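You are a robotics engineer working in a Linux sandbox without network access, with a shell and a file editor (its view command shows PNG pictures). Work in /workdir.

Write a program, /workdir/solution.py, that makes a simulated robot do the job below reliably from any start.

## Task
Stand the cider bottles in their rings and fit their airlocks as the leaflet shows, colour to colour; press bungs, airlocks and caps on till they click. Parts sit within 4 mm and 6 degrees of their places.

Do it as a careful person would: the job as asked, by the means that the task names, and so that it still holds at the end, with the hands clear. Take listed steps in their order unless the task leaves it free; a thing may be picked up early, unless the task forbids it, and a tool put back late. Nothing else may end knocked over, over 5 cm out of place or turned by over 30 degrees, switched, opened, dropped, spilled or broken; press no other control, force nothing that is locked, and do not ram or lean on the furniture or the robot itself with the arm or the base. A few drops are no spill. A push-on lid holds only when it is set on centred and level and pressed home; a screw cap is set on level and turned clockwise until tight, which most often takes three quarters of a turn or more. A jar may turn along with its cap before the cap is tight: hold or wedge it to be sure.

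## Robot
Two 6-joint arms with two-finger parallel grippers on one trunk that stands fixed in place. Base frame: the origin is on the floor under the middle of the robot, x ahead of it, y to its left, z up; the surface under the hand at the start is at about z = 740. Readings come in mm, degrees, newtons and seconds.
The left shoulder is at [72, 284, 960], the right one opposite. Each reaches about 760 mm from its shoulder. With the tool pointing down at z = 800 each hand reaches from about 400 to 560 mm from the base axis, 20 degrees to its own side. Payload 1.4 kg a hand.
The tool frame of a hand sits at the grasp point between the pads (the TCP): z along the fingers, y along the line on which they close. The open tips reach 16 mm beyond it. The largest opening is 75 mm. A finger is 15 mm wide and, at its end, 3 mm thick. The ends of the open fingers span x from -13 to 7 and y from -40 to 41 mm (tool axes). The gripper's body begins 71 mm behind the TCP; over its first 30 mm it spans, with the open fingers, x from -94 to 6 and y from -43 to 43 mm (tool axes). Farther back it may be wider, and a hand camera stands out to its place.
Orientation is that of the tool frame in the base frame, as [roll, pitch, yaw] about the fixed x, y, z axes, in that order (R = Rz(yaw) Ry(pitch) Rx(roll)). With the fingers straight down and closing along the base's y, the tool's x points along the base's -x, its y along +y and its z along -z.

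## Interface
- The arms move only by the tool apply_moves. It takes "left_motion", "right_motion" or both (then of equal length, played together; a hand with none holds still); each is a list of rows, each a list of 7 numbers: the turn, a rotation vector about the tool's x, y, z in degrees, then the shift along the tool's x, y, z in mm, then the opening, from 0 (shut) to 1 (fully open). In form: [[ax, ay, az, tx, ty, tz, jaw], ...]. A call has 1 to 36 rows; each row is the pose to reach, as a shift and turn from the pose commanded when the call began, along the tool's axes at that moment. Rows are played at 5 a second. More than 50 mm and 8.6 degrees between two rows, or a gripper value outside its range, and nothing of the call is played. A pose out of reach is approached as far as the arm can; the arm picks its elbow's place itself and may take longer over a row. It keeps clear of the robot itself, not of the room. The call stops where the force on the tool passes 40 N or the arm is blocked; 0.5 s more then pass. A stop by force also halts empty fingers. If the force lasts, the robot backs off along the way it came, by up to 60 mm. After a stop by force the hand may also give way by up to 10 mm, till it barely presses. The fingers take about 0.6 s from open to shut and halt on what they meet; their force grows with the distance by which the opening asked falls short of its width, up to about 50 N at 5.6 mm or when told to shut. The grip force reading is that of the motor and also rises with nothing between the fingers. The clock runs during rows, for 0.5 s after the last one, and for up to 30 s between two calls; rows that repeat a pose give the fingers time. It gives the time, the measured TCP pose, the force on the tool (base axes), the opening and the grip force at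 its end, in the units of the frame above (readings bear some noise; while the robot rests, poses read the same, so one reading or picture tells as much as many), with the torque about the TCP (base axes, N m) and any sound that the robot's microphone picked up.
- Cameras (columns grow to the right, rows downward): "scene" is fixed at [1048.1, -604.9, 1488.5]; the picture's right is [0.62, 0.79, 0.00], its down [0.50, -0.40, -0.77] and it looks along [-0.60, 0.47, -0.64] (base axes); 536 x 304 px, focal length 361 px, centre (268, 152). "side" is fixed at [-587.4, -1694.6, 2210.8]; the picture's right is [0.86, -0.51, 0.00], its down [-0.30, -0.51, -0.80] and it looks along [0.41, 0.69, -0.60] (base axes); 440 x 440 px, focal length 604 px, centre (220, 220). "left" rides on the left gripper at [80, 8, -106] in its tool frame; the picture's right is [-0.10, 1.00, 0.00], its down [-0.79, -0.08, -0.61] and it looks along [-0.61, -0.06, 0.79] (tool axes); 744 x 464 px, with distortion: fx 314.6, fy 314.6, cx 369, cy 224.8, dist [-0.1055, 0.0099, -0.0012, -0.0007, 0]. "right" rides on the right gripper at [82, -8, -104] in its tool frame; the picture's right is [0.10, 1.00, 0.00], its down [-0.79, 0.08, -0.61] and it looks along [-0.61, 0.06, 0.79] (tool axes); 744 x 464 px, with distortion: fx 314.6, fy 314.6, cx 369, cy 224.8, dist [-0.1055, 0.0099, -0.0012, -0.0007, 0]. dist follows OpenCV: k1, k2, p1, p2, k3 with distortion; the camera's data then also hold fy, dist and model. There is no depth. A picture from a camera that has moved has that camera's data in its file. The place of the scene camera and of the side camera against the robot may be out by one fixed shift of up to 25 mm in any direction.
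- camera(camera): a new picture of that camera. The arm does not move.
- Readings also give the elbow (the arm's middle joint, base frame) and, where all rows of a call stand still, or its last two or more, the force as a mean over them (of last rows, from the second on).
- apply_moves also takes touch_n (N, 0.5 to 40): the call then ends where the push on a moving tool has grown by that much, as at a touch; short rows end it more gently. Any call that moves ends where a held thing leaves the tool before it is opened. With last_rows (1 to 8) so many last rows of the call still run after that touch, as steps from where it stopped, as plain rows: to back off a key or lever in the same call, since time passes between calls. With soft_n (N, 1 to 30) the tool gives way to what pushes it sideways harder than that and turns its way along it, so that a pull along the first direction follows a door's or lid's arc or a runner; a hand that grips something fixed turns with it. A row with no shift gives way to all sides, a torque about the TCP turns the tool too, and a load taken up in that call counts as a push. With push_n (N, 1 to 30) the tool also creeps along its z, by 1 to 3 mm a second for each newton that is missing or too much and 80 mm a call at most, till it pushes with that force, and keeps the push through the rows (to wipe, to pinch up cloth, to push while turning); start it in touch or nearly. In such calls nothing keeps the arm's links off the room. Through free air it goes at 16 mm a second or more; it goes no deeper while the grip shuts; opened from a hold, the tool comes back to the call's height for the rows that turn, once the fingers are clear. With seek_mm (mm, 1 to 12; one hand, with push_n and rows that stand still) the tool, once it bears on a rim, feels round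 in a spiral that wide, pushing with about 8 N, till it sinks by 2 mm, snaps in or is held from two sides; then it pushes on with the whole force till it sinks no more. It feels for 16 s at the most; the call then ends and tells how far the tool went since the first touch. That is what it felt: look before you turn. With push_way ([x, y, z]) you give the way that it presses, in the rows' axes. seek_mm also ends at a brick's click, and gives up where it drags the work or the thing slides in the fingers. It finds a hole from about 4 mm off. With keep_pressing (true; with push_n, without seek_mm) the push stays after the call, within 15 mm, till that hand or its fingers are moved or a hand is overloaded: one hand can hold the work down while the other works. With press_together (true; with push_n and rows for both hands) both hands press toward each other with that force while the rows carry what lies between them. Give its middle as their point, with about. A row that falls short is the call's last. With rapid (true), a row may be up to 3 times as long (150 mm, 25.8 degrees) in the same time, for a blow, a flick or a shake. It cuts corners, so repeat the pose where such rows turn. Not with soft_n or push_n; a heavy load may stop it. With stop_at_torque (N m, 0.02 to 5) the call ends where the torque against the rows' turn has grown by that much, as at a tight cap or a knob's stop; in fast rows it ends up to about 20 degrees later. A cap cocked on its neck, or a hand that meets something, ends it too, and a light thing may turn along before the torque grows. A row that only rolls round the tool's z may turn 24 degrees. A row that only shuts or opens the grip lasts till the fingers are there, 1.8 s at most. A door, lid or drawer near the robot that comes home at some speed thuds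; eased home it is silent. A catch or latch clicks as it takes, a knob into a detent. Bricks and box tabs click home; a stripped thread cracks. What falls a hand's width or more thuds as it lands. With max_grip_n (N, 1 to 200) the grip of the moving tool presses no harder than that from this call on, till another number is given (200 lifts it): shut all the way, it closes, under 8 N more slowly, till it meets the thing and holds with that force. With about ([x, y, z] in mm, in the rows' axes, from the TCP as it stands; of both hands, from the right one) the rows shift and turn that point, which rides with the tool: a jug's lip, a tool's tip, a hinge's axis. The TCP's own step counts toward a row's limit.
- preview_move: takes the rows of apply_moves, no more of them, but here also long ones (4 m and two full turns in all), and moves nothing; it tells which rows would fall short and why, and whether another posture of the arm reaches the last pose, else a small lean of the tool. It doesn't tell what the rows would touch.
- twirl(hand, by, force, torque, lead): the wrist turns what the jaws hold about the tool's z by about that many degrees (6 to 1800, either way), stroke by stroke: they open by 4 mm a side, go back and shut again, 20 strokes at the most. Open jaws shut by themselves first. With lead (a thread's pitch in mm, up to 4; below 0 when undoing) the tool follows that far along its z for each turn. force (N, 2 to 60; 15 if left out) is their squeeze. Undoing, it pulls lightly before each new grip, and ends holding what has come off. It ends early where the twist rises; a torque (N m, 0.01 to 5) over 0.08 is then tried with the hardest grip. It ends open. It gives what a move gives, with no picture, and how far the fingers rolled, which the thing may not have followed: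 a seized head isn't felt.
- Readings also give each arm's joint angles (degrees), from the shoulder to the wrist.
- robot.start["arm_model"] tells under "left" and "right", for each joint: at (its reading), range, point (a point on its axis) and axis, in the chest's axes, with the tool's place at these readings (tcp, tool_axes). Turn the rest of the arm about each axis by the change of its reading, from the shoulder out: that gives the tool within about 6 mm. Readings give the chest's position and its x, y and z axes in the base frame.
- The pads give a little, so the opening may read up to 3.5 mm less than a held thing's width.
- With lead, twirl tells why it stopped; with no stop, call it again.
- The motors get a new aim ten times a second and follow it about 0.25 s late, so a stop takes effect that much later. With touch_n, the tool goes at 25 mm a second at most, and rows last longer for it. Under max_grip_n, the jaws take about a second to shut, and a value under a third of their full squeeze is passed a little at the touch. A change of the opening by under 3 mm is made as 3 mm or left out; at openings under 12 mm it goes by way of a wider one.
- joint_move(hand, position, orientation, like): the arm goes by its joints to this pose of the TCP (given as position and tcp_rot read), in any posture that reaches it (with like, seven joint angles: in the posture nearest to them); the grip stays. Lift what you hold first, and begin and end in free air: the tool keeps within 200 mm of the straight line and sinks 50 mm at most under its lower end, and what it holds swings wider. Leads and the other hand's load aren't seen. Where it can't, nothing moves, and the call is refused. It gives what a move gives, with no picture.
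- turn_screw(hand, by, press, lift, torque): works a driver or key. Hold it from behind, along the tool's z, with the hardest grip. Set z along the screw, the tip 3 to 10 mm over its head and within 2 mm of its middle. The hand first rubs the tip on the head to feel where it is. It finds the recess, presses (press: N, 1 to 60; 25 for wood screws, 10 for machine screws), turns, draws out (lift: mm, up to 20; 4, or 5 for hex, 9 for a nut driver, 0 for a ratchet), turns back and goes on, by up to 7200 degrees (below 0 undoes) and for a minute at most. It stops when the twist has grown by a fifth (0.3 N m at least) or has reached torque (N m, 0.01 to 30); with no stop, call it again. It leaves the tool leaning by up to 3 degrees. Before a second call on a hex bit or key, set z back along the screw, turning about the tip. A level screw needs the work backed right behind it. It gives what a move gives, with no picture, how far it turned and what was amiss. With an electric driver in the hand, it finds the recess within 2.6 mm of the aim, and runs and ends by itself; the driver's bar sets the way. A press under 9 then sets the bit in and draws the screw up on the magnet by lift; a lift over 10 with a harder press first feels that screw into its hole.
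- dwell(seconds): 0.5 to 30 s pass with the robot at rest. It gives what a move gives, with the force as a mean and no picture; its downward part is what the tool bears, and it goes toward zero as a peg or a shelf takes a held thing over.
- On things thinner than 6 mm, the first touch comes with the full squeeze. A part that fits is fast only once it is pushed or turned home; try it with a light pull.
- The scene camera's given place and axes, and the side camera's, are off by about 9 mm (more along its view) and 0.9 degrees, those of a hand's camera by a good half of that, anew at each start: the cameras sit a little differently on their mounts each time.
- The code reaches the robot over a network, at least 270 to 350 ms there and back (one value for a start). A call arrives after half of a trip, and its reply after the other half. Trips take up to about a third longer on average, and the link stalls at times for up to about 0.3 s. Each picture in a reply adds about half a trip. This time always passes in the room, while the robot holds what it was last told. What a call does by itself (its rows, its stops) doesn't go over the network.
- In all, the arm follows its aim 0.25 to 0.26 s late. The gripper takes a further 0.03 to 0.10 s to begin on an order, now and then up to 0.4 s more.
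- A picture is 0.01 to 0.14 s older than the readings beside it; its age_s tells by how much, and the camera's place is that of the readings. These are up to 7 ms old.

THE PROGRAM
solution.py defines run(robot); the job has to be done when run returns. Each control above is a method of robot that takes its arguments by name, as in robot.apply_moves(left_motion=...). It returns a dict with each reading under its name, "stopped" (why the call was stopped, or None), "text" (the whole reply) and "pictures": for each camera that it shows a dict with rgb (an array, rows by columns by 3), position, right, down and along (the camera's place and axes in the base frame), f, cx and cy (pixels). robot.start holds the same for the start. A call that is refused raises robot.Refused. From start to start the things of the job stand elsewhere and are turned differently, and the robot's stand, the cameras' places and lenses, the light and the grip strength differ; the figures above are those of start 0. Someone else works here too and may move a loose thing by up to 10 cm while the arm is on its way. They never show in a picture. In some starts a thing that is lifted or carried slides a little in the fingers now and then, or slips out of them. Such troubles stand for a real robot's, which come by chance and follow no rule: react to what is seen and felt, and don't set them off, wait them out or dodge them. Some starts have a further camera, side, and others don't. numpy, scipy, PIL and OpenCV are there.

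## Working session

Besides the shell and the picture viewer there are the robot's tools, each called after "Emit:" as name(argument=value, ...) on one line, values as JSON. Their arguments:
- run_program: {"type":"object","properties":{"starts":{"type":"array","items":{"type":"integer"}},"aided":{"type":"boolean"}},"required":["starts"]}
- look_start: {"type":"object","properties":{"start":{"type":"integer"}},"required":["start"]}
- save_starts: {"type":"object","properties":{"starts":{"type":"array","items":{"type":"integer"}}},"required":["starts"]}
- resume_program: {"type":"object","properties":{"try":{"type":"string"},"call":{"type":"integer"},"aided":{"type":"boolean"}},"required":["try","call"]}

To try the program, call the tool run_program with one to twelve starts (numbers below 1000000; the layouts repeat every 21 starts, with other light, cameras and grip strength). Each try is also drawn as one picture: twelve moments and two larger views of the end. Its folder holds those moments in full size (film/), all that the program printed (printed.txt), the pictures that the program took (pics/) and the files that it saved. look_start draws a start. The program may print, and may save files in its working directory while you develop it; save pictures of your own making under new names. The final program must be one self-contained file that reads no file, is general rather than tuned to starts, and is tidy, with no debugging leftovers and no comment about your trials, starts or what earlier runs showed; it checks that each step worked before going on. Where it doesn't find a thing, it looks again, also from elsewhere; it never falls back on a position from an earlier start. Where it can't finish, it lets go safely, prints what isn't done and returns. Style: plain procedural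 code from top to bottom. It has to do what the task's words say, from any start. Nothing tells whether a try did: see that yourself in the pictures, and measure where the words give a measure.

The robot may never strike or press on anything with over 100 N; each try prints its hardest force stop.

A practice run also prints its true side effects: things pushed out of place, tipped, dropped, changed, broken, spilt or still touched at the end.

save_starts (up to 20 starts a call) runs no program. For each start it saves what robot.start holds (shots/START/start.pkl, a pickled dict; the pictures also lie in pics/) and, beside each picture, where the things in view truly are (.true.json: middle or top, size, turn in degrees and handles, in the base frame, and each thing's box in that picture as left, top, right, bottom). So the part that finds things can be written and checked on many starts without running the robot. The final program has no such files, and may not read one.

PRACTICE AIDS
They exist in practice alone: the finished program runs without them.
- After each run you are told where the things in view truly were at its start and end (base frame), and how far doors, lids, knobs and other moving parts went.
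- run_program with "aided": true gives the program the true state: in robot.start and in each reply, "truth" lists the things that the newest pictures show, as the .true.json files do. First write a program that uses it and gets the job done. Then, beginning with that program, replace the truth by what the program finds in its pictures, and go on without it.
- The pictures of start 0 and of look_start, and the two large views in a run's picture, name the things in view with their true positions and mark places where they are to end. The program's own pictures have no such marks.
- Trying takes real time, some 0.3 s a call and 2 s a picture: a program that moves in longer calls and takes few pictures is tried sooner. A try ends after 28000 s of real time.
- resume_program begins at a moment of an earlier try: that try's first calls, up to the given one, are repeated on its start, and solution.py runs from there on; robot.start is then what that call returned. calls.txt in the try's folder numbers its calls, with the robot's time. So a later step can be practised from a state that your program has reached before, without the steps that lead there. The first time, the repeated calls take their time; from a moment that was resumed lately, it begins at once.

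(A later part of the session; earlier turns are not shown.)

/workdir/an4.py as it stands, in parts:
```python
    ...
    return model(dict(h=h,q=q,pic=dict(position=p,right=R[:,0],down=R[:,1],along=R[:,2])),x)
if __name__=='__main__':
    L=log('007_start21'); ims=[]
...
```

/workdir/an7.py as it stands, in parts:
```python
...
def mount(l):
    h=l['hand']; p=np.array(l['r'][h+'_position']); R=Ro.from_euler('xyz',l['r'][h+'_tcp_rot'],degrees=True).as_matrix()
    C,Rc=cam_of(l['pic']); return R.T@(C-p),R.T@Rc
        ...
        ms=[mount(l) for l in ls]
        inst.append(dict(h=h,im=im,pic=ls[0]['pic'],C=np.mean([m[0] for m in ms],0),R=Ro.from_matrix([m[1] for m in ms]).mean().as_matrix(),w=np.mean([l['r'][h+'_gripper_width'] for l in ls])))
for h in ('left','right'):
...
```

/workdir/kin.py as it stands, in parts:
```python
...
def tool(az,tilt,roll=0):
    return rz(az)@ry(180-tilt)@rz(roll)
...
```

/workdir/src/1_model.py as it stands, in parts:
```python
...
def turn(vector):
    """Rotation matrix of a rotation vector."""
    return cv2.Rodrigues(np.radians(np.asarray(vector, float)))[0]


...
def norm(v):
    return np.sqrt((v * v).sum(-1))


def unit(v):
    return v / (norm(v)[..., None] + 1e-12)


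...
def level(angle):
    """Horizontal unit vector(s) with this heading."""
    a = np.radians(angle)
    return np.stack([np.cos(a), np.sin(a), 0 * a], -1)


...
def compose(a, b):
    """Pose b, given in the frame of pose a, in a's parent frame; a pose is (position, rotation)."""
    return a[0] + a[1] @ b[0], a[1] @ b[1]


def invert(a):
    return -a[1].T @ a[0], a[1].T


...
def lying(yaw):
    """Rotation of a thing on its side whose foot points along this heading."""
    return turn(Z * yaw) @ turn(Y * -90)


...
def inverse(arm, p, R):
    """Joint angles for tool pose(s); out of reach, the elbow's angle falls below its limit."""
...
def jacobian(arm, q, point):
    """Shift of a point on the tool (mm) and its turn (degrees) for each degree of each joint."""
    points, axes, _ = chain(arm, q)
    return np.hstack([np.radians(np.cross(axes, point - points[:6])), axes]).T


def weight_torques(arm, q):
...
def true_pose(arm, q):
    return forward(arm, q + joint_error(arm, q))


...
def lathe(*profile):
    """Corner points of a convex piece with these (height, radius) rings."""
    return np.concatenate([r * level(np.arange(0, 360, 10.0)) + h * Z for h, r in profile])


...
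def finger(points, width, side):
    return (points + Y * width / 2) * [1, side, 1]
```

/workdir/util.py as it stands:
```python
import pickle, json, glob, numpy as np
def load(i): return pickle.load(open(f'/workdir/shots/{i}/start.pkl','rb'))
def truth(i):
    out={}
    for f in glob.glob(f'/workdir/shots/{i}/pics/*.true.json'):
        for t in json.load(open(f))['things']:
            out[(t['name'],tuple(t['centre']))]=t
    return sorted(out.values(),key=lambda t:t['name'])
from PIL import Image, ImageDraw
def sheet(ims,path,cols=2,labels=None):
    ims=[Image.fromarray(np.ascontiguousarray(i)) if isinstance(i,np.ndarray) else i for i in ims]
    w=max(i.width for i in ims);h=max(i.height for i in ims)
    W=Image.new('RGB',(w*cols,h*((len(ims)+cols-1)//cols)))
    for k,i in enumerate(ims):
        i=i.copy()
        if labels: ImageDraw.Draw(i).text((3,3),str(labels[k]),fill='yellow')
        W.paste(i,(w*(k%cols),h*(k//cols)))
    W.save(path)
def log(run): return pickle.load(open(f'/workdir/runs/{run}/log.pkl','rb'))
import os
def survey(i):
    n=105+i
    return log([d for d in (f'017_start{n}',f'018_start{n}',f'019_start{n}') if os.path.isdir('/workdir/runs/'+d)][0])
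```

```bash
cd /workdir; cat > src/2_see.py <<'E'


# ---------------------------------------------------------------- the filter

def new_world(robot):
    """Set up both arms and all things of the job, none of them found yet."""
    world.robot, world.reply = robot, robot.start
    world.arms = [Record(name=name, base=np.array([60, side * 300, 960.0]), side=side, slot=k * ERRORS,
                         errors=ERROR_MEAN.copy(), command=None, jaw=1.0, load=None, last_q=None)
                  for k, (name, side) in enumerate((("left", 1), ("right", -1)))]
    names = [(kind, colour) for kind in ("ring", "bottle", "bung", "cap", "airlock") for colour in COLOURS]
    names += [("rack", "yellow")] + [("float", "white")] * 3
    world.things = [Record(kind=kind, colour=colour, slot=2 * ERRORS + 6 * k, pose=None, holder=None,
                           stack=[kind], support=0.0) for k, (kind, colour) in enumerate(names)]
    world.cov = np.diag(np.r_[ERROR_SIGMA, ERROR_SIGMA, np.zeros(6 * len(names))] ** 2)


def the(kind, colour):
    return next(t for t in world.things if t.kind == kind and t.colour == colour)


def slots(thing):
    return slice(thing.slot, thing.slot + 6)


def assume(thing, pose, sigma, holder=None):
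    """Forget what was known of a thing's pose and start from this one."""
    thing.pose, thing.holder = pose, holder
    world.cov[slots(thing), :] = world.cov[:, slots(thing)] = 0
    loosen(thing, sigma)


def loosen(thing, sigma):
    world.cov[slots(thing), slots(thing)] += np.diag(np.square(sigma, dtype=float))


def let_play(arm, q):
    """Joint play is forgotten as the joints travel."""
    if arm.last_q is not None:
        keep = np.exp(-np.abs(q - arm.last_q).max() / 25 - 0.1)
        play = np.arange(ERRORS)[PLAY] + arm.slot
        arm.errors[PLAY] *= keep
        world.cov[play, :] *= keep
        world.cov[:, play] *= keep
        world.cov[play, play] += (1 - keep ** 2) * ERROR_SIGMA[PLAY] ** 2
    arm.last_q = q


def sensitivity(view, thing, pose):
    """How the thing's pose against the camera, and the edge bias, depend on the filter's state."""
    A = np.zeros((10, len(world.cov)))
    own = A[:, view.arm.slot:view.arm.slot + ERRORS]
    R = view.tool[1]
    own[:3, MOUNT] = np.hstack([-R, -np.radians(np.cross(R.T, pose[0] - view.camera[0]).T)])
    own[3:6, MOUNT] = np.hstack([0 * R, -R])
    own[6, BIAS] = 1
    if thing.holder:
        A[:6, slots(thing)] = np.kron(np.eye(2), R)
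    else:
        own[:6, OFFSET] = own[:6, PLAY] = -jacobian(view.arm, view.q, pose[0])
        own[:6, SAG] = own[:6, OFFSET] * weight_torques(view.arm, view.q)
        A[:6, slots(thing)] = np.eye(6)
    return A


def correct(step):
    for arm in world.arms:
        arm.errors += step[arm.slot:arm.slot + ERRORS]
    for thing in world.things:
        if thing.pose:
            thing.pose = moved(thing.pose, step[slots(thing)])


def moved(pose, twist):
    return pose[0] + twist[:3], turn(twist[3:6]) @ pose[1]


def absorb(view, match):
    """Take a match into the filter."""
    gain = world.cov @ match.A.T
    correct(gain @ match.pull)
    world.cov -= gain @ match.weight @ gain.T
    world.cov = (world.cov + world.cov.T) / 2
    place_camera(view)


# ---------------------------------------------------------------- pictures

def read_pose(arm):
    roll, pitch, yaw = world.reply[arm.name + "_tcp_rot"]
    return np.array(world.reply[arm.name + "_position"], float), turn(Z * yaw) @ turn(Y * pitch) @ turn(X * roll)


def read_width(arm):
    return world.reply[arm.name + "_gripper_width"]


def make_view(arm, picture):
    """A picture with its camera, its colour fields and the part of it that the hand hides."""
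    u, _, vt = np.linalg.svd(np.array([picture["right"], picture["down"], picture["along"]], float).T)
    view = Record(arm=arm, lens=picture, q=inverse(arm, *read_pose(arm)), width=read_width(arm),
                  mount=compose(invert(read_pose(arm)), (np.array(picture["position"], float), u @ vt)))
    view.rgb = cv2.GaussianBlur(picture["rgb"].astype(np.float32), (0, 0), 0.6)
    r, g, b = cv2.split(cv2.GaussianBlur(view.rgb, (0, 0), 0.6))
    scale = np.maximum(np.maximum(r, g), b) + 20
    tints = {"red": r - g - 1.2 * np.maximum(g - b, 0), "green": g - np.maximum(r, b),
             "blue": b - np.maximum(r, 0.5 * (r + g)), "yellow": g - b - np.maximum(r - g, 0)}
    view.tints = {colour: tint / scale for colour, tint in tints.items()}
    for tint in view.tints.values():
        tint -= np.median(tint[:200:4, ::4])
    view.tints["dark"] = -np.log(scale) / 3
    place_camera(view)
    return view


def place_camera(view):
    view.tool = true_pose(view.arm, view.q)
    view.camera = compose(view.tool, moved(view.mount, view.arm.errors[MOUNT]))


def project(view, points):
    local = (points - view.camera[0]) @ view.camera[1]
    depth = np.maximum(local[..., 2], 1)
    x, y = local[..., 0] / depth, local[..., 1] / depth
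    k1, k2, p1, p2, k3 = view.lens["dist"]
    r2 = np.minimum(x * x + y * y, 4)
    gain = 1 + r2 * (k1 + r2 * (k2 + r2 * k3))
    u = x * gain + 2 * p1 * x * y + p2 * (r2 + 2 * x * x)
    v = y * gain + 2 * p2 * x * y + p1 * (r2 + 2 * y * y)
    return np.stack([view.lens["f"] * u + view.lens["cx"], view.lens["fy"] * v + view.lens["cy"]], -1)


def cast(view, pixels, height):
    """The points at this height that these pixels show."""
    lens = view.lens
    K = np.array([[lens["f"], 0, lens["cx"]], [0, lens["fy"], lens["cy"]], [0, 0, 1]])
    flat = cv2.undistortPoints(np.reshape(pixels, (-1, 1, 2)).astype(float), K, np.array(lens["dist"], float))[:, 0]
    rays = np.c_[flat, np.ones(len(flat))] @ view.camera[1].T
    return view.camera[0] + rays * ((height - view.camera[0][2]) / np.minimum(rays[:, 2:], -1e-3))


def sample(image, pixels):
    grid = pixels.reshape(len(pixels), -1, 2).astype(np.float32)
    values = cv2.remap(image, grid, None, cv2.INTER_LINEAR, borderMode=cv2.BORDER_REPLICATE)
    return values.reshape(pixels.shape[:-1] + image.shape[2:])


def lookup(mask, pixels):
    u, v = np.rint(pixels).astype(int).T
    return mask[np.clip(v, 0, mask.shape[0] - 1), np.clip(u, 0, mask.shape[1] - 1)]


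def rim(view, points):
    """Points every few pixels round a convex piece's silhouette, and the way the silhouette runs."""
    local = (points - view.camera[0]) @ view.camera[1]
    flat = (local[:, :2] / np.maximum(local[:, 2:], 10) * view.lens["f"]).astype(np.float32)
    corners = cv2.convexHull(flat, returnPoints=False).ravel()
    corners = np.r_[corners, corners[0]]
    lengths = norm(np.diff(flat[corners], axis=0)) + 1e-6
    marks = np.r_[0, np.cumsum(lengths)]
    at = np.linspace(0, marks[-1], int(np.clip(marks[-1] / 3, 12, 90)), endpoint=False) + 1e-7
    k = np.searchsorted(marks, at) - 1
    runs = np.diff(points[corners], axis=0)[k]
    return points[corners][k] + runs * ((at - marks[k]) / lengths[k])[:, None], unit(runs)


def paint(mask, view, points, value):
    cv2.fillPoly(mask, [np.clip(project(view, points) * 8, -3e4, 3e4).astype(np.int32)], value, shift=3)


def pose_in(view, thing):
    return compose(view.tool, thing.pose) if thing.holder else thing.pose


def pieces_of(thing, pose):
    parts = [(kind, SEAT[kind] if k else 0) for k, kind in enumerate(thing.stack) if k == 0 or kind != "float"]
    return [(pose[0] + (points + Z * height) @ pose[1].T, coloured)
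            for kind, height in parts for points, coloured in PIECES[kind]]


def paint_thing(mask, view, thing):
    for points, _ in pieces_of(thing, pose_in(view, thing)):
        paint(mask, view, rim(view, points)[0], 1)


def mark_hidden(view):
    """Masks of what the picture's border and the palm hide, and of what the whole hand hides."""
    mask = np.ones(view.rgb.shape[:2], np.uint8)
    mask[1:-1, 1:-1] = 0
    grow = np.ones((9, 9), np.uint8)
    paint(mask, view, rim(view, view.tool[0] + PALM @ view.tool[1].T)[0], 1)
    view.behind_palm = cv2.dilate(mask, grow)
    for side in (1, -1):
        paint(mask, view, rim(view, view.tool[0] + finger(FINGER_BODY, view.width, side) @ view.tool[1].T)[0], 1)
    if view.arm.load:
        paint_thing(mask, view, view.arm.load)
    view.behind_hand = cv2.dilate(mask, grow)


def normals_at(view, points, runs):
    pixels = project(view, points)
    tangents = unit(project(view, points + 0.05 * runs) - pixels)
    return pixels, np.c_[tangents[:, 1], -tangents[:, 0]]


def outline(view, thing, pose):
    """The visible border of a thing's colour: points, pixels, outward normals, share in view, and a mask."""
    if thing.kind == "fingers":
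        at = np.r_[np.linspace(0.2, 0.9, 8), 1.4, 1.6, 2.5, 2.5, np.linspace(3.15, 3.85, 8), np.linspace(4.2, 4.8, 6)]
        k = at.astype(int)
        runs = np.diff(FINGER_EDGE, axis=0)[k]
        edge = FINGER_EDGE[k] + runs * (at - k)[:, None]
        points = pose[0] + np.vstack([finger(edge, view.width, side) for side in (1, -1)]) @ pose[1].T
        runs = np.vstack([runs, runs * [-1, 1, -1]]) @ pose[1].T
        return Record(points=points, share=1.0, **dict(zip(("pixels", "normals"), normals_at(view, points, runs))))
    pieces = sorted(pieces_of(thing, pose), key=lambda piece: -norm(piece[0].mean(0) - view.camera[0]))
    ids, rims = np.zeros(view.rgb.shape[:2], np.uint8), []
    for k, (points, coloured) in enumerate(pieces, 1):
        points, runs = rim(view, points)
        paint(ids, view, points, k)
        rims.append((points, runs, np.full(len(points), k)))
    points, runs, own = map(np.concatenate, zip(*rims))
    pixels, normals = normals_at(view, points, runs)
    coloured = np.array([False] + [piece[1] for piece in pieces])
    inside, outside = lookup(ids, pixels - 1.5 * normals), lookup(ids, pixels + 2 * normals)
    border = (inside == own) & (outside < own) & (coloured[own] != coloured[outside])
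    shown = border & (lookup(view.behind_palm if thing.holder else view.behind_hand, pixels) == 0)
    normals[~coloured[own]] *= -1
    return Record(points=points[shown], pixels=pixels[shown], normals=normals[shown],
                  share=shown.sum() / max(border.sum(), len(own) * 0.25), ids=ids, coloured=coloured)


def contrast(view, colour, inner, outer):
    """0 to 1: how much these pairs of pixels look like the inside and the outside of a thing."""
    if colour == "white":
        a, b = sample(view.rgb, inner), sample(view.rgb, outer)
        pale = np.clip((a.min(-1) / (a.max(-1) + 1) - 0.5) * 10, 0, 1)
        return pale * np.clip((norm(a - b) / (norm(b) + 60) - 0.015) / 0.06, 0, 1)
    a, b = sample(view.tints[colour], inner), sample(view.tints[colour], outer)
    step = (a - b) / (0.15 + 0.3 * np.maximum(b, 0))
    return np.clip(step * (2 if colour == "yellow" else 1), 0, 1)


def best_shift(view, colour, line, reach):
    """The shift of an outline, within so many pixels, that lays it best on edges of this colour."""
    steps = np.linspace(-reach, reach, 2 * int(min(reach / 1.5, 20) + 1) + 1)
    shifts = np.stack(np.meshgrid(steps, steps), -1).reshape(-1, 2)
    every = len(line.pixels) // 50 + 1
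    pixels, normals = line.pixels[::every] + shifts[:, None], line.normals[::every] * max(2, reach / 15)
    scores = contrast(view, colour, pixels - normals, pixels + normals).mean(1) - 0.03 * norm(shifts) / reach
    return shifts[scores.argmax()], scores.max()


def edge_offsets(view, colour, line, span):
    """For each outline point, how far along its normal the edge lies, and whether there is one."""
    at = np.arange(-span - 2, span + 2.01, 0.5)
    pixels = line.pixels[:, None] + at[:, None] * line.normals[:, None]
    rgb = sample(view.rgb, pixels)
    gate = contrast(view, colour, pixels[:, :-8], pixels[:, 8:])
    strength = gate * norm(rgb[:, 2:-6] - rgb[:, 6:-2]) / (1 + (at[4:-4] / span) ** 2)
    k, rows = strength.argmax(1), np.arange(len(rgb))
    window = rgb[rows[:, None], k[:, None] + np.arange(9)]
    slope = np.maximum((np.diff(window, axis=1) * (window[:, -1] - window[:, 0])[:, None]).sum(-1), 0) ** 2 + 1e-6
    offsets = at[k + 4] + (slope * np.arange(-1.75, 2, 0.5)).sum(1) / slope.sum(1)
    return offsets, (gate[rows, k] > 0.45) & (np.abs(offsets) < span)


def fit(view, thing, reach=None):
    """Fit a thing's outline to the picture, starting from and held by what the filter knows."""
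    start = pose_in(view, thing)
    line = outline(view, thing, start)
    if len(line.points) < 10 or line.share < 0.25:
        return None
    A = sensitivity(view, thing, start)
    scale = view.lens["f"] / norm(line.points.mean(0) - view.camera[0])
    prior = A @ world.cov @ A.T + np.diag(np.r_[np.zeros(7), 0.25, 0.25, 0.2 + 0.12 * scale] ** 2)
    bias = view.arm.errors[BIAS]
    twist, pose = np.zeros(10), start
    for span in (None, 4, 2.5, 2):
        slope = np.stack([((project(view, line.points + 0.05 * axis) - line.pixels) * line.normals).sum(1) / 0.05
                          for axis in (X, Y, Z)], 1)
        ones = np.ones(len(slope))
        J = np.c_[slope, np.radians(np.cross(line.points - pose[0], slope)), ones, line.normals, ones]
        if span is None:
            reach = reach or np.clip(3.5 * np.sqrt(np.percentile(((J @ prior) * J).sum(1), 80)), 3, 70)
            shift, quality = best_shift(view, thing.colour, line, reach)
            if quality < 0.3:
                return None
            misses, weights = line.normals @ shift, ones / 4
        else:
            offsets, found = edge_offsets(view, thing.colour, line, span + (span == 4) * min(reach / 8, 3))
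            misses = offsets - bias - J[:, 6:] @ twist[6:]
            weights = found / 0.25 * min(1, 60 / len(ones))
        target, trust = misses + J @ twist, weights
        for _ in range(4):
            info = J.T @ (J * trust[:, None])
            ease = np.linalg.inv(np.eye(10) + info @ prior)
            pull = ease @ (J.T @ (trust * target))
            misses = target - J @ prior @ pull
            trust = weights / (1 + (misses / ((span or 4) * 0.3)) ** 2)
        twist = prior @ pull
        pose = moved(start, twist)
        if span != 2:
            line = outline(view, thing, pose)
            if len(line.points) < 10:
                return None
    good = found & (np.abs(misses) < 0.7 + 0.2 * scale)
    return Record(score=good.mean(), count=good.sum(), surprise=np.sqrt(max(pull @ twist, 0)), pose=pose, line=line,
                  A=A, pull=pull, weight=ease @ info, misses=misses, found=found)


def looks_right(view, thing, match):
    """Whether a fitted outline is filled as this kind of thing would be."""
    line, (p, R) = match.line, match.pose
    free = (view.behind_palm if thing.holder else view.behind_hand) == 0
    if thing.colour != "white":
        tint = view.tints[thing.colour]
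        if (tint[line.coloured[line.ids] & free] > 0.08).mean() < (0.55 if thing.kind == "bottle" else 0.7):
            return False
    if thing.kind in ("bung", "cap") and R[:, 2] @ unit(view.camera[0] - p) > 0.4:
        top = p + R[:, 2] * LENGTH[thing.kind]
        pixels = project(view, top + np.vstack([0 * X, lathe((0, 11.5))]) @ R.T)
        light = sample(view.rgb, pixels).sum(1)
        return (light[0] < 0.82 * np.median(light[1:])) == (thing.kind == "bung")
    return True


def calibrate_on_fingers(arm, views):
    """Find where the camera sits on the hand from the outline of the open fingers."""
    picture = dict(views[0].lens, rgb=np.mean([view.lens["rgb"] for view in views], axis=0))
    view = make_view(arm, picture)
    view.q, view.mount, view.width = views[0].q, views[0].mount, np.mean([view.width for view in views])
    place_camera(view)
    fingers = Record(kind="fingers", colour="dark", pose=(0 * X, np.eye(3)), holder=arm, slot=len(world.cov) - 6)
    for _ in range(2):
        match = fit(view, fingers, 45)
        if match:
            absorb(view, match)
    return match
E
cat > off.py <<'E'
import sys, glob, time, pickle
import util
for f in sorted(glob.glob('/workdir/src/[0-9]_*.py')): exec(compile(open(f).read(),f,'exec'))
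np.set_printoptions(precision=2,suppress=True,linewidth=190)
def views_of(L):
    V=[]
    for l in L:
        world.reply=l['r']; V.append(make_view(world.arms[l['hand']=='right'],l['pic']))
    return V
def true_things(T):
    out=[]
    for t in T:
        w=t['name'].split(); kind=w[-1]; colour={'float':'white','rack':'yellow'}.get(kind,w[0]); c=np.array(t['centre'],float)
        if kind=='airlock': R=turn(Z*(t['yaw']+90))@turn(Y*-t['tilt']); p=c-41*R[:,2]
        else: R=turn(Z*t['yaw']); p=c.copy(); p[2]=t['foot_top_z'][0]
        out.append((kind,colour,p,R))
    return out
def draw(view,lines,scale=1):
    im=cv2.resize(view.lens['rgb'].astype(np.uint8),None,fx=scale,fy=scale,interpolation=cv2.INTER_CUBIC)
    for px,col in lines:
        for u,v in px: cv2.circle(im,(int((u+.5)*scale),int((v+.5)*scale)),0 if scale<2 else 1,col,-1)
    return im
E
cat > t1.py <<'E'
from off import *
for i in range(21):
    L=util.survey(i); new_world(Record(start=L[0]['r'])); V=views_of(L)
    for arm in world.arms:
        m=calibrate_on_fingers(arm,[v for v in V if v.arm is arm]); print(i,arm.name,m and (round(m.score,2),round(m.misses.std(),2)),arm.errors[18:],np.sqrt(np.diag(world.cov))[arm.slot+18:arm.slot+25])
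E
python t1.py
```

```text
0 left (np.float64(1.0), np.float64(0.14)) [-0.59  0.14  6.6   0.21  0.14 -0.29  0.01] [0.21 0.48 0.26 0.12 0.12 0.16 0.23]
0 right (np.float64(1.0), np.float64(0.1)) [-1.52 -0.18 -3.5   0.28  0.27  0.01 -0.07] [0.23 0.53 0.28 0.13 0.13 0.17 0.23]
1 left (np.float64(1.0), np.float64(0.12)) [ 3.34 -3.52 -3.56 -0.18  0.3  -0.14  0.02] [0.23 0.53 0.29 0.12 0.13 0.17 0.23]
1 right (np.float64(1.0), np.float64(0.11)) [-10.59   9.26  14.75  -0.13  -0.02  -0.03   0.05] [0.2  0.55 0.27 0.14 0.13 0.18 0.23]
2 left (np.float64(1.0), np.float64(0.13)) [-2.94  1.38 -1.6  -0.1   0.22 -0.06 -0.  ] [0.22 0.52 0.27 0.13 0.12 0.16 0.23]
2 right (np.float64(1.0), np.float64(0.13)) [ 0.38 -1.37 -3.3  -0.08  0.12 -0.13  0.01] [0.23 0.52 0.28 0.13 0.13 0.17 0.23]
3 left (np.float64(1.0), np.float64(0.09)) [ 7.37  0.36 -3.39 -0.27 -0.04  0.12 -0.03] [0.24 0.51 0.29 0.12 0.14 0.17 0.23]
3 right (np.float64(1.0), np.float64(0.11)) [ 5.73 -2.06 -7.42 -0.17 -0.31  0.06  0.04] [0.25 0.53 0.3  0.13 0.14 0.17 0.23]
4 left (np.float64(1.0), np.float64(0.12)) [-1.35  6.35  2.7   0.57 -0.08  0.15  0.02] [0.23 0.5  0.27 0.12 0.13 0.16 0.23]
4 right (np.float64(1.0), np.float64(0.13)) [ 0.82  0.92  6.35  0.09 -0.01 -0.43  0.03] [0.21 0.48 0.25 0.12 0.12 0.16 0.23]
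5 left (np.float64(1.0), np.float64(0.13)) [-1.45 -3.87 11.02  0.03 -0.31  0.38 -0.02] [0.19 0.46 0.24 0.11 0.12 0.16 0.23]
5 right (np.float64(1.0), np.float64(0.11)) [-7.14  2.86  6.63 -0.18 -0.19 -0.4   0.01] [0.19 0.48 0.24 0.12 0.11 0.16 0.23]
6 left (np.float64(1.0), np.float64(0.11)) [-1.34 -3.99  3.31  0.02  0.09 -0.05  0.02] [0.21 0.5  0.26 0.12 0.12 0.16 0.23]
6 right (np.float64(1.0), np.float64(0.12)) [ 1.42  0.91 -5.32 -0.08 -0.05 -0.04 -0.01] [0.23 0.53 0.28 0.13 0.13 0.17 0.23]
7 left (np.float64(1.0), np.float64(0.13)) [-0.57 -1.27  1.37 -0.05  0.13 -0.38 -0.03] [0.22 0.52 0.27 0.13 0.13 0.17 0.23]
7 right (np.float64(1.0), np.float64(0.12)) [-12.77   3.69   3.82  -0.1   -0.1   -0.48   0.01] [0.18 0.49 0.24 0.13 0.11 0.15 0.23]
8 left (np.float64(1.0), np.float64(0.11)) [-4.17 -0.22 -3.58  0.31  0.22 -0.28  0.04] [0.22 0.54 0.28 0.14 0.12 0.17 0.23]
8 right (np.float64(1.0), np.float64(0.14)) [ 3.76 -2.76 -5.53  0.29  0.1  -0.13  0.07] [0.24 0.52 0.29 0.13 0.13 0.17 0.23]
9 left (np.float64(1.0), np.float64(0.14)) [ 1.86 -5.3  -4.54 -0.42 -0.22  0.25  0.05] [0.23 0.53 0.28 0.13 0.13 0.17 0.23]
9 right (np.float64(1.0), np.float64(0.14)) [-4.11  1.31 -0.33 -0.36 -0.11  0.38  0.05] [0.21 0.52 0.26 0.13 0.12 0.16 0.23]
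10 left (np.float64(1.0), np.float64(0.08)) [ 2.18 -0.57  0.47  0.03  0.24 -0.22  0.04] [0.23 0.51 0.28 0.12 0.13 0.17 0.23]
10 right (np.float64(1.0), np.float64(0.12)) [ 0.53 -2.75  5.56 -0.3  -0.45 -0.03  0.07] [0.22 0.48 0.26 0.12 0.13 0.16 0.23]
11 left (np.float64(1.0), np.float64(0.09)) [-1.23  2.7  -1.29 -0.2   0.12 -0.13  0.02] [0.23 0.52 0.28 0.13 0.13 0.17 0.23]
11 right (np.float64(1.0), np.float64(0.09)) [ 1.94 -2.54 -7.17 -0.18 -0.11 -0.09 -0.01] [0.24 0.53 0.29 0.13 0.13 0.17 0.23]
12 left (np.float64(1.0), np.float64(0.1)) [ 2.04  0.19  2.58  0.24 -0.17  0.17 -0.04] [0.22 0.5  0.27 0.12 0.13 0.17 0.23]
12 right (np.float64(1.0), np.float64(0.11)) [ 2.97 -9.05 -2.85 -0.28  0.03  0.15 -0.01] [0.25 0.5  0.29 0.12 0.13 0.16 0.23]
13 left (np.float64(1.0), np.float64(0.1)) [ 6.01  1.17 -4.09  0.23  0.08  0.27  0.01] [0.25 0.53 0.29 0.12 0.14 0.17 0.23]
13 right (np.float64(1.0), np.float64(0.09)) [ 2.57 -1.61 -7.79 -0.05 -0.55 -0.37  0.02] [0.24 0.54 0.3  0.13 0.13 0.17 0.23]
14 left (np.float64(1.0), np.float64(0.13)) [ 2.46  1.41 -0.7   0.01  0.03 -0.18  0.05] [0.23 0.51 0.28 0.12 0.13 0.17 0.23]
14 right (np.float64(1.0), np.float64(0.09)) [ 4.43  4.37  0.08 -0.34  0.48  0.43  0.01] [0.23 0.5  0.28 0.12 0.13 0.17 0.23]
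15 left (np.float64(1.0), np.float64(0.14)) [ 0.4  -0.85  1.42 -0.36  0.42 -0.07 -0.01] [0.22 0.51 0.27 0.12 0.13 0.17 0.23]
15 right (np.float64(1.0), np.float64(0.08)) [-2.86  2.17 -5.7  -0.08 -0.12  0.19 -0.  ] [0.22 0.54 0.28 0.13 0.12 0.17 0.23]
16 left (np.float64(1.0), np.float64(0.1)) [-1.46 -2.75  2.31 -0.05 -0.02 -0.29 -0.02] [0.21 0.51 0.26 0.13 0.12 0.16 0.23]
16 right (np.float64(1.0), np.float64(0.1)) [-0.03 -3.12 -0.95 -0.27  0.24  0.15 -0.  ] [0.23 0.51 0.27 0.13 0.13 0.16 0.23]
17 left (np.float64(1.0), np.float64(0.08)) [-12.01  -4.62   3.44   0.33   0.37  -0.06  -0.04] [0.19 0.5  0.24 0.13 0.11 0.15 0.23]
17 right (np.float64(1.0), np.float64(0.15)) [-5.11 -5.62  1.31  0.47  0.2   0.38  0.04] [0.22 0.51 0.26 0.13 0.12 0.16 0.23]
18 left (np.float64(1.0), np.float64(0.08)) [ 6.51 -0.9  -4.71  0.17 -0.31 -0.03 -0.01] [0.24 0.52 0.29 0.12 0.13 0.17 0.23]
18 right (np.float64(1.0), np.float64(0.14)) [-7.15 -1.26 10.2  -0.15  0.27  0.21 -0.02] [0.19 0.45 0.23 0.12 0.11 0.15 0.23]
19 left (np.float64(1.0), np.float64(0.14)) [-6.42  4.38  6.66 -0.35 -0.17  0.41  0.02] [0.2  0.48 0.25 0.12 0.12 0.15 0.23]
19 right (np.float64(1.0), np.float64(0.12)) [ 6.98 -0.5   0.93  0.03  0.3  -0.61  0.02] [0.23 0.5  0.28 0.12 0.14 0.17 0.23]
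20 left (np.float64(1.0), np.float64(0.1)) [-2.88  0.27  5.75 -0.21  0.11  0.05  0.03] [0.2  0.49 0.25 0.12 0.12 0.16 0.23]
20 right (np.float64(1.0), np.float64(0.13)) [ 1.32  4.46  0.89 -0.35 -0.38  0.03  0.05] [0.21 0.5  0.27 0.12 0.13 0.16 0.23]
```

```bash
cd /workdir; cat > src/3_find.py <<'E'


# ---------------------------------------------------------------- finding things

# For each kind: the height of the middle of its colour, and the least area of it (mm2) worth a try.
PATCH = {"ring": (15, 1500), "bottle": (50, 900), "bung": (18, 450), "cap": (10, 550), "airlock": (17, 600),
         "float": (30, 150), "rack": (25, 4000)}


def in_workspace(points):
    reach = np.min([norm((points - arm.base)[..., :2]) for arm in world.arms], axis=0)
    return (reach < 790) & (points[..., 0] > 130)


def paleness(view):
    """How much bluer than its surroundings each pixel is: white things stand out from wood."""
    if "white" not in view.tints:
        blue = view.rgb[..., 2]
        view.tints["white"] = blue / (cv2.medianBlur(blue.astype(np.uint8), 61) + 8.0) - 1
    return view.tints["white"]


def seeds(view, thing, explained):
    """Middles of the patches of a thing's colour that no known thing explains."""
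    tint, least = (paleness(view), 0.04) if thing.colour == "white" else (view.tints[thing.colour], 0.17)
    mask = (tint > least * (0.5 if thing.colour == "yellow" else 1)) & (explained == 0) & (view.behind_hand == 0)
    mask = cv2.morphologyEx(mask.astype(np.uint8), cv2.MORPH_OPEN, np.ones((2, 2) if thing.kind == "ring" else (3, 3)))
    height, area = PATCH[thing.kind]
    height += TRAY if thing.kind == "ring" else TABLE
    found = []
    for contour in cv2.findContours(mask, cv2.RETR_EXTERNAL, cv2.CHAIN_APPROX_NONE)[0]:
        if len(contour) < 12:
            continue
        corner = contour[:, 0].min(0) - 1
        patch = np.zeros(contour[:, 0].max(0)[::-1] - corner[::-1] + 2, np.uint8)
        cv2.fillPoly(patch, [contour - corner], 1)
        middle = np.argwhere(patch).mean(0)[::-1] + corner
        centre, *beside = cast(view, middle + np.array([[0, 0], [1, 0], [0, 1]]), height)
        scale = view.lens["f"] / norm(centre - view.camera[0])
        size = patch.sum() / scale ** 2
        if not in_workspace(centre) or size < 0.7 * area or (thing.colour == "white" and size > 4000):
            continue
        found.append(centre)
        if size > 3 * area and thing.kind in ("bung", "cap", "airlock", "float"):
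            depth = cv2.distanceTransform(patch, cv2.DIST_L2, 3)
            for _ in range(4):
                _, deepest, _, at = cv2.minMaxLoc(depth)
                point = cast(view, at + corner, height)[0]
                if deepest > 0.4 * RADIUS[thing.kind] * scale and norm(point - centre) > 14:
                    found.append(point)
                cv2.circle(depth, at, int(28 * scale), 0, -1)
    return found


def resting_poses(thing, seed):
    """Poses, with their spread, in which a thing may rest round this point."""
    ground = np.r_[seed[:2], TRAY if thing.kind == "ring" else TABLE]
    if thing.kind == "airlock":
        return [((ground + 17 * Z + 52 * level(yaw), lying(yaw)), [200, 200, 4, 6, 6, 30]) for yaw in range(0, 360, 24)]
    if thing.kind == "rack":
        return [((ground, turn(Z * yaw)), [200, 200, 0.5, 0.2, 0.2, 30]) for yaw in range(0, 180, 12)]
    return [((ground, np.eye(3)), [200, 200, 0.4, 0.3, 0.3, 0])]


def is_clear(thing, pose):
    """No other loose thing is known to be at this very place."""
    return all(other is thing or not other.pose or other.holder or other.kind == "ring"
               or norm(middle_of(other) - middle_of(thing, pose)) > (32 if other.kind == "bottle" else 16)
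               for other in world.things)


def middle_of(thing, pose=None):
    p, R = pose or thing.pose
    return p + R[:, 2] * LENGTH.get(thing.kind, 30) / 2


def search(view, thing, explained, within=None):
    """Look for a thing among the unexplained patches, perhaps only near where it was; take the best find."""
    before, cov, tries = thing.pose, world.cov.copy(), []
    for seed in seeds(view, thing, explained):
        if within and norm((seed - middle_of(thing))[:2]) > within:
            continue
        reach = 20 * view.lens["f"] / norm(seed - view.camera[0])
        ranked = []
        for pose, sigma in resting_poses(thing, seed):
            line = outline(view, thing, pose)
            if line.share > 0.55:
                ranked.append((best_shift(view, thing.colour, line, reach)[1], pose, sigma, reach))
        tries += sorted(ranked, key=lambda t: -t[0])[:3]
    best = None
    for _, pose, sigma, reach in sorted(tries, key=lambda t: -t[0])[:8]:
        assume(thing, pose, sigma)
        match = fit(view, thing, reach)
        if (match and match.score > 0.7 and match.line.share > 0.6 and match.surprise < 4
                and is_clear(thing, match.pose) and looks_right(view, thing, match)
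                and (best is None or match.score > best[0].score)):
            best = match, pose, sigma
    thing.pose, world.cov = before, cov
    if best:
        assume(thing, *best[1:])
        absorb(view, best[0])
        thing.support = 0.0
    return best and best[0]


def track(view, thing):
    """Match a known thing where it is expected."""
    match = fit(view, thing)
    if match and match.score > 0.5 and match.count >= 10 and match.surprise < 4.5 and (
            thing.holder or len(thing.stack) > 1 or looks_right(view, thing, match) or thing.colour == "white"):
        absorb(view, match)
        return match


def study(view, first=(), seek=()):
    """Update all things that a picture shows and look for the missing ones; gives {slot: match}."""
    let_play(view.arm, view.q)
    place_camera(view)
    mark_hidden(view)
    matches, explained = {}, np.zeros_like(view.behind_hand)
    order = [t for t in world.things if t.pose and t.holder in (None, view.arm)]
    for thing in sorted(order, key=lambda t: all(t is not f for f in first)):
        match = track(view, thing)
        if match:
            matches[thing.slot] = match
            thing.support += match.score * match.line.share
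            paint_thing(explained, view, thing)
    for thing in world.things:
        if thing.slot not in matches and (thing.pose is None or any(thing is s for s in seek)):
            match = search(view, thing, cv2.dilate(explained, np.ones((3, 3))), thing.pose and 140)
            if match:
                matches[thing.slot] = match
                paint_thing(explained, view, thing)
    return matches
E
cat > t2.py <<'E'
from off import *
def report(i,T):
    s=f'{i:2d} '; errs=[]
    for t in world.things:
        c=[(norm(p-t.pose[0]),p,R) for k,col,p,R in T if k==t.kind and col==t.colour] if t.pose else None
        if not t.pose: s+=f' MISSING {t.kind}{t.colour}'
        elif c:
            e,p,R=min(c,key=lambda a:a[0]); errs.append(e)
            if e>8 or t.support<1.5: s+=f' {t.kind}{t.colour[0]} e{e:.0f} s{t.support:.1f}'
    return s+f' | med {np.median(errs):.1f}'
if __name__=='__main__':
  for i in map(int,sys.argv[1:]):
    t0=time.time()
    L=util.survey(i); new_world(Record(start=L[0]['r'])); V=views_of(L); T=true_things(L[-1]['truth']+L[3]['truth']+L[12]['truth']+L[5]['truth']+L[15]['truth']+L[1]['truth'])
    for arm in world.arms: calibrate_on_fingers(arm,[v for v in V if v.arm is arm])
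    n=[len(study(v)) for v in V]
    print(report(i,true_things(util.truth(i))),n,'%.1fs'%(time.time()-t0),flush=True)
E
export OMP_NUM_THREADS=1 OPENBLAS_NUM_THREADS=1; (python t2.py 0 1 2 3 4 5 6 7 8 9 10 > o1 2>&1 &) ; python t2.py 11 12 13 14 15 16 17 18 19 20 >o2 2>&1; sleep 8; cat o1 o2
```

```text
 0  bottler e5 s0.4 airlockr e53 s0.0 airlockb e10 s13.1 MISSING rackyellow | med 5.1 [10, 10, 1, 9, 9, 14, 10, 1, 10, 3, 5, 9, 12, 9, 6, 8, 7, 8, 10, 13] 5.0s
 1  bottler e23 s2.2 bottleg e36 s4.8 bottleb e44 s6.4 bungr e35 s4.4 bungg e48 s3.7 bungb e50 s4.7 capr e20 s4.6 capg e31 s1.6 capb e41 s3.5 airlockr e31 s4.4 airlockg e81 s1.9 airlockb e32 s1.7 MISSING rackyellow floatw e20 s3.4 floatw e37 s3.1 floatw e35 s4.9 | med 35.1 [9, 1, 2, 10, 10, 12, 11, 3, 15, 7, 12, 1, 0, 0, 0, 0, 0, 1, 0, 0] 5.5s
 2  bottler e7 s0.8 bottleg e6 s0.0 airlockr e111 s9.9 airlockg e62 s11.4 airlockb e87 s9.3 floatw e643 s0.0 floatw e249 s0.0 | med 6.9 [11, 12, 7, 14, 13, 6, 2, 4, 13, 7, 11, 4, 12, 13, 11, 11, 2, 12, 4, 5] 3.5s
 3  bottler e7 s0.0 bottleg e10 s7.2 bungr e8 s8.8 bungg e8 s10.2 airlockg e62 s11.6 airlockb e110 s10.1 | med 7.2 [12, 9, 2, 9, 8, 11, 7, 2, 12, 6, 8, 7, 15, 12, 9, 11, 6, 13, 9, 11] 4.6s
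 4  bottler e12 s1.4 MISSING bottlegreen MISSING bottleblue bungr e11 s5.5 bungg e13 s4.4 bungb e12 s4.8 capr e11 s9.0 capg e11 s7.3 capb e12 s4.6 airlockr e94 s3.6 airlockg e72 s1.8 airlockb e65 s0.5 floatw e13 s2.5 floatw e11 s7.2 floatw e12 s7.7 | med 12.0 [8, 5, 8, 8, 5, 3, 4, 8, 8, 11, 13, 0, 4, 7, 1, 0, 0, 2, 0, 1] 5.3s
 5  bottler e10 s3.4 bottleg e10 s5.1 bottleb e9 s3.9 bungr e10 s13.5 bungg e9 s10.6 capr e10 s12.1 capg e8 s10.4 airlockr e16 s9.3 airlockg e57 s13.6 airlockb e91 s14.4 MISSING rackyellow floatw e8 s9.0 floatw e293 s2.4 floatw e399 s0.6 | med 10.1 [10, 10, 8, 15, 10, 9, 8, 5, 10, 11, 11, 6, 12, 14, 8, 10, 3, 11, 7, 8] 5.0s
 6  bottler e7 s0.8 bottleg e9 s3.0 bottleb e16 s4.2 bungr e19 s10.4 bungg e25 s5.0 bungb e20 s5.9 capr e18 s13.4 capg e24 s6.8 capb e16 s4.0 airlockr e95 s12.7 airlockg e38 s8.2 airlockb e101 s13.2 MISSING rackyellow floatw e15 s11.9 floatw e19 s13.0 floatw e255 s0.5 | med 19.0 [9, 6, 1, 9, 10, 13, 10, 2, 13, 1, 6, 9, 11, 11, 8, 9, 7, 10, 10, 12] 5.6s
 7  MISSING ringred bottler e15 s1.7 bottleg e28 s0.7 bottleb e37 s1.3 bungr e15 s6.3 bungg e25 s9.6 bungb e28 s9.5 capr e26 s12.5 capg e11 s6.0 capb e22 s6.0 airlockr e17 s6.2 airlockg e81 s0.4 airlockb e56 s6.7 racky e17 s0.5 floatw e16 s7.6 floatw e20 s5.3 floatw e24 s0.0 | med 23.0 [11, 5, 3, 10, 4, 4, 3, 2, 5, 3, 4, 3, 9, 9, 11, 8, 3, 8, 5, 8] 5.1s
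 8  bottler e20 s1.7 bottleg e13 s0.9 bottleb e15 s1.2 bungr e10 s11.5 bungg e12 s9.3 bungb e12 s12.1 capr e8 s8.8 capg e9 s9.2 capb e10 s12.8 airlockr e46 s13.2 airlockg e54 s12.3 airlockb e82 s11.3 floatw e10 s11.8 floatw e13 s9.6 | med 12.0 [10, 9, 4, 11, 11, 11, 11, 2, 11, 8, 9, 6, 13, 12, 12, 12, 6, 18, 9, 12] 5.2s
 9  bottler e16 s0.6 bottleg e17 s3.7 bottleb e14 s1.8 bungr e11 s7.3 bungg e12 s12.3 bungb e14 s11.1 capr e10 s8.3 capg e11 s6.0 capb e9 s7.0 airlockr e71 s6.2 airlockg e48 s10.9 airlockb e71 s10.3 MISSING rackyellow floatw e253 s3.4 floatw e16 s11.7 floatw e13 s11.7 | med 14.5 [10, 10, 5, 16, 13, 10, 10, 3, 12, 5, 6, 6, 12, 10, 7, 8, 4, 10, 8, 10] 4.2s
10  bottler e34 s2.7 bottleg e41 s3.9 bottleb e52 s3.7 bungr e15 s6.0 bungg e36 s7.0 capr e17 s7.0 capg e11 s2.0 capb e42 s5.0 airlockr e75 s5.3 airlockg e41 s3.2 airlockb e71 s6.8 floatw e21 s2.6 floatw e30 s2.3 floatw e13 s2.0 | med 34.2 [11, 6, 5, 7, 4, 3, 3, 3, 4, 5, 5, 0, 4, 8, 9, 5, 1, 6, 2, 3] 4.4s
11  bottler e9 s0.4 bottleb e99 s0.0 bungr e17 s2.0 bungg e16 s0.9 bungb e20 s1.9 capr e19 s3.0 capg e39 s2.7 capb e16 s2.0 airlockr e50 s3.0 airlockg e157 s0.0 airlockb e98 s4.5 MISSING rackyellow floatw e20 s1.6 floatw e33 s2.2 floatw e42 s0.0 | med 20.1 [7, 9, 2, 3, 4, 5, 3, 2, 7, 1, 1, 4, 0, 0, 0, 0, 2, 1, 0, 5] 4.7s
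12  bottler e13 s5.6 bottleb e6 s1.2 bungr e18 s5.7 bungg e19 s12.1 bungb e16 s7.3 capr e13 s9.5 capg e14 s13.4 capb e11 s6.8 airlockr e49 s7.2 airlockg e68 s2.9 airlockb e30 s1.1 racky e15 s0.7 floatw e10 s2.5 floatw e17 s15.5 floatw e12 s8.8 | med 14.5 [10, 8, 4, 11, 10, 11, 12, 2, 14, 5, 8, 5, 11, 10, 7, 8, 5, 9, 7, 9] 4.8s
13  bottleg e14 s7.2 bottleb e14 s12.2 bungr e15 s4.3 bungg e16 s9.8 bungb e19 s10.2 capr e14 s9.8 capg e19 s6.4 capb e11 s7.0 airlockr e21 s7.4 airlockg e695 s0.0 airlockb e517 s0.0 MISSING rackyellow floatw e14 s12.3 floatw e17 s8.5 floatw e23 s4.0 | med 15.6 [11, 6, 2, 12, 9, 9, 5, 3, 10, 6, 6, 5, 14, 10, 7, 7, 5, 12, 8, 12] 5.7s
14  bottler e20 s3.5 bottleg e15 s1.7 bottleb e22 s4.7 bungr e11 s9.9 MISSING capred capg e8 s9.6 capb e16 s14.8 airlockr e50 s8.8 airlockg e58 s11.9 airlockb e10 s6.4 MISSING rackyellow floatw e13 s7.6 floatw e15 s13.5 | med 13.8 [11, 9, 8, 14, 11, 9, 10, 6, 11, 9, 14, 3, 13, 11, 12, 10, 2, 11, 4, 7] 5.0s
15  bottler e28 s0.2 bottleg e39 s2.8 bottleb e35 s1.8 bungr e40 s0.0 bungg e36 s4.3 bungb e35 s0.9 capr e31 s4.0 capg e37 s2.4 capb e31 s3.8 airlockr e99 s2.7 airlockg e109 s3.9 airlockb e116 s2.5 racky e43 s0.0 floatw e34 s6.4 floatw e98 s0.0 floatw e289 s0.5 | med 38.2 [9, 6, 0, 5, 5, 7, 6, 0, 10, 1, 7, 1, 1, 1, 2, 1, 0, 0, 8, 1] 6.3s
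16  bottler e27 s3.5 bottleg e35 s1.4 bottleb e33 s2.5 bungr e21 s11.2 bungg e21 s9.0 bungb e19 s6.6 capr e21 s2.8 capg e24 s12.5 capb e26 s10.0 airlockr e56 s5.1 airlockg e54 s7.3 airlockb e58 s6.7 MISSING rackyellow floatw e25 s10.2 floatw e19 s7.0 floatw e21 s9.0 | med 24.7 [8, 6, 4, 6, 8, 8, 8, 4, 9, 4, 8, 2, 12, 15, 11, 9, 3, 14, 6, 6] 5.6s
17  bottler e14 s0.0 bottleg e29 s1.8 bottleb e48 s2.4 bungr e14 s3.5 bungg e34 s6.3 bungb e24 s5.9 capr e26 s6.5 capg e9 s2.5 capb e34 s11.3 airlockr e46 s7.1 airlockg e73 s2.8 airlockb e18 s5.6 MISSING rackyellow floatw e38 s6.1 floatw e31 s10.1 floatw e34 s7.5 | med 30.5 [14, 5, 2, 12, 6, 8, 1, 0, 7, 8, 9, 1, 8, 6, 7, 7, 2, 7, 5, 6] 4.3s
18  bottler e21 s3.7 bottleg e24 s4.7 bottleb e22 s1.5 bungr e22 s2.9 bungg e15 s3.7 bungb e24 s3.4 capr e26 s9.7 capg e21 s7.6 capb e11 s1.7 airlockr e98 s2.4 airlockg e73 s8.9 airlockb e89 s1.8 MISSING rackyellow floatw e18 s4.7 floatw e23 s10.7 floatw e20 s5.8 | med 22.3 [9, 4, 2, 9, 6, 8, 9, 2, 8, 7, 8, 4, 8, 2, 2, 2, 4, 8, 7, 8] 5.1s
19  bottler e25 s0.0 bottleg e19 s2.4 bottleb e21 s0.0 airlockr e47 s6.2 airlockg e406 s0.4 airlockb e82 s8.8 MISSING rackyellow | med 5.5 [10, 9, 3, 8, 10, 9, 10, 1, 9, 5, 7, 4, 14, 14, 10, 11, 4, 11, 7, 9] 4.8s
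20  bottler e13 s5.1 bottleg e11 s3.2 bottleb e18 s6.2 bungr e17 s2.9 bungg e20 s5.3 bungb e19 s5.8 capr e11 s5.0 capg e14 s0.0 capb e10 s4.9 airlockr e26 s4.9 airlockg e75 s3.6 airlockb e90 s3.0 racky e15 s0.7 floatw e13 s8.6 floatw e13 s2.2 floatw e16 s7.3 | med 15.5 [13, 10, 1, 4, 6, 9, 3, 0, 5, 3, 3, 0, 11, 7, 6, 7, 3, 9, 8, 10] 4.9s
```

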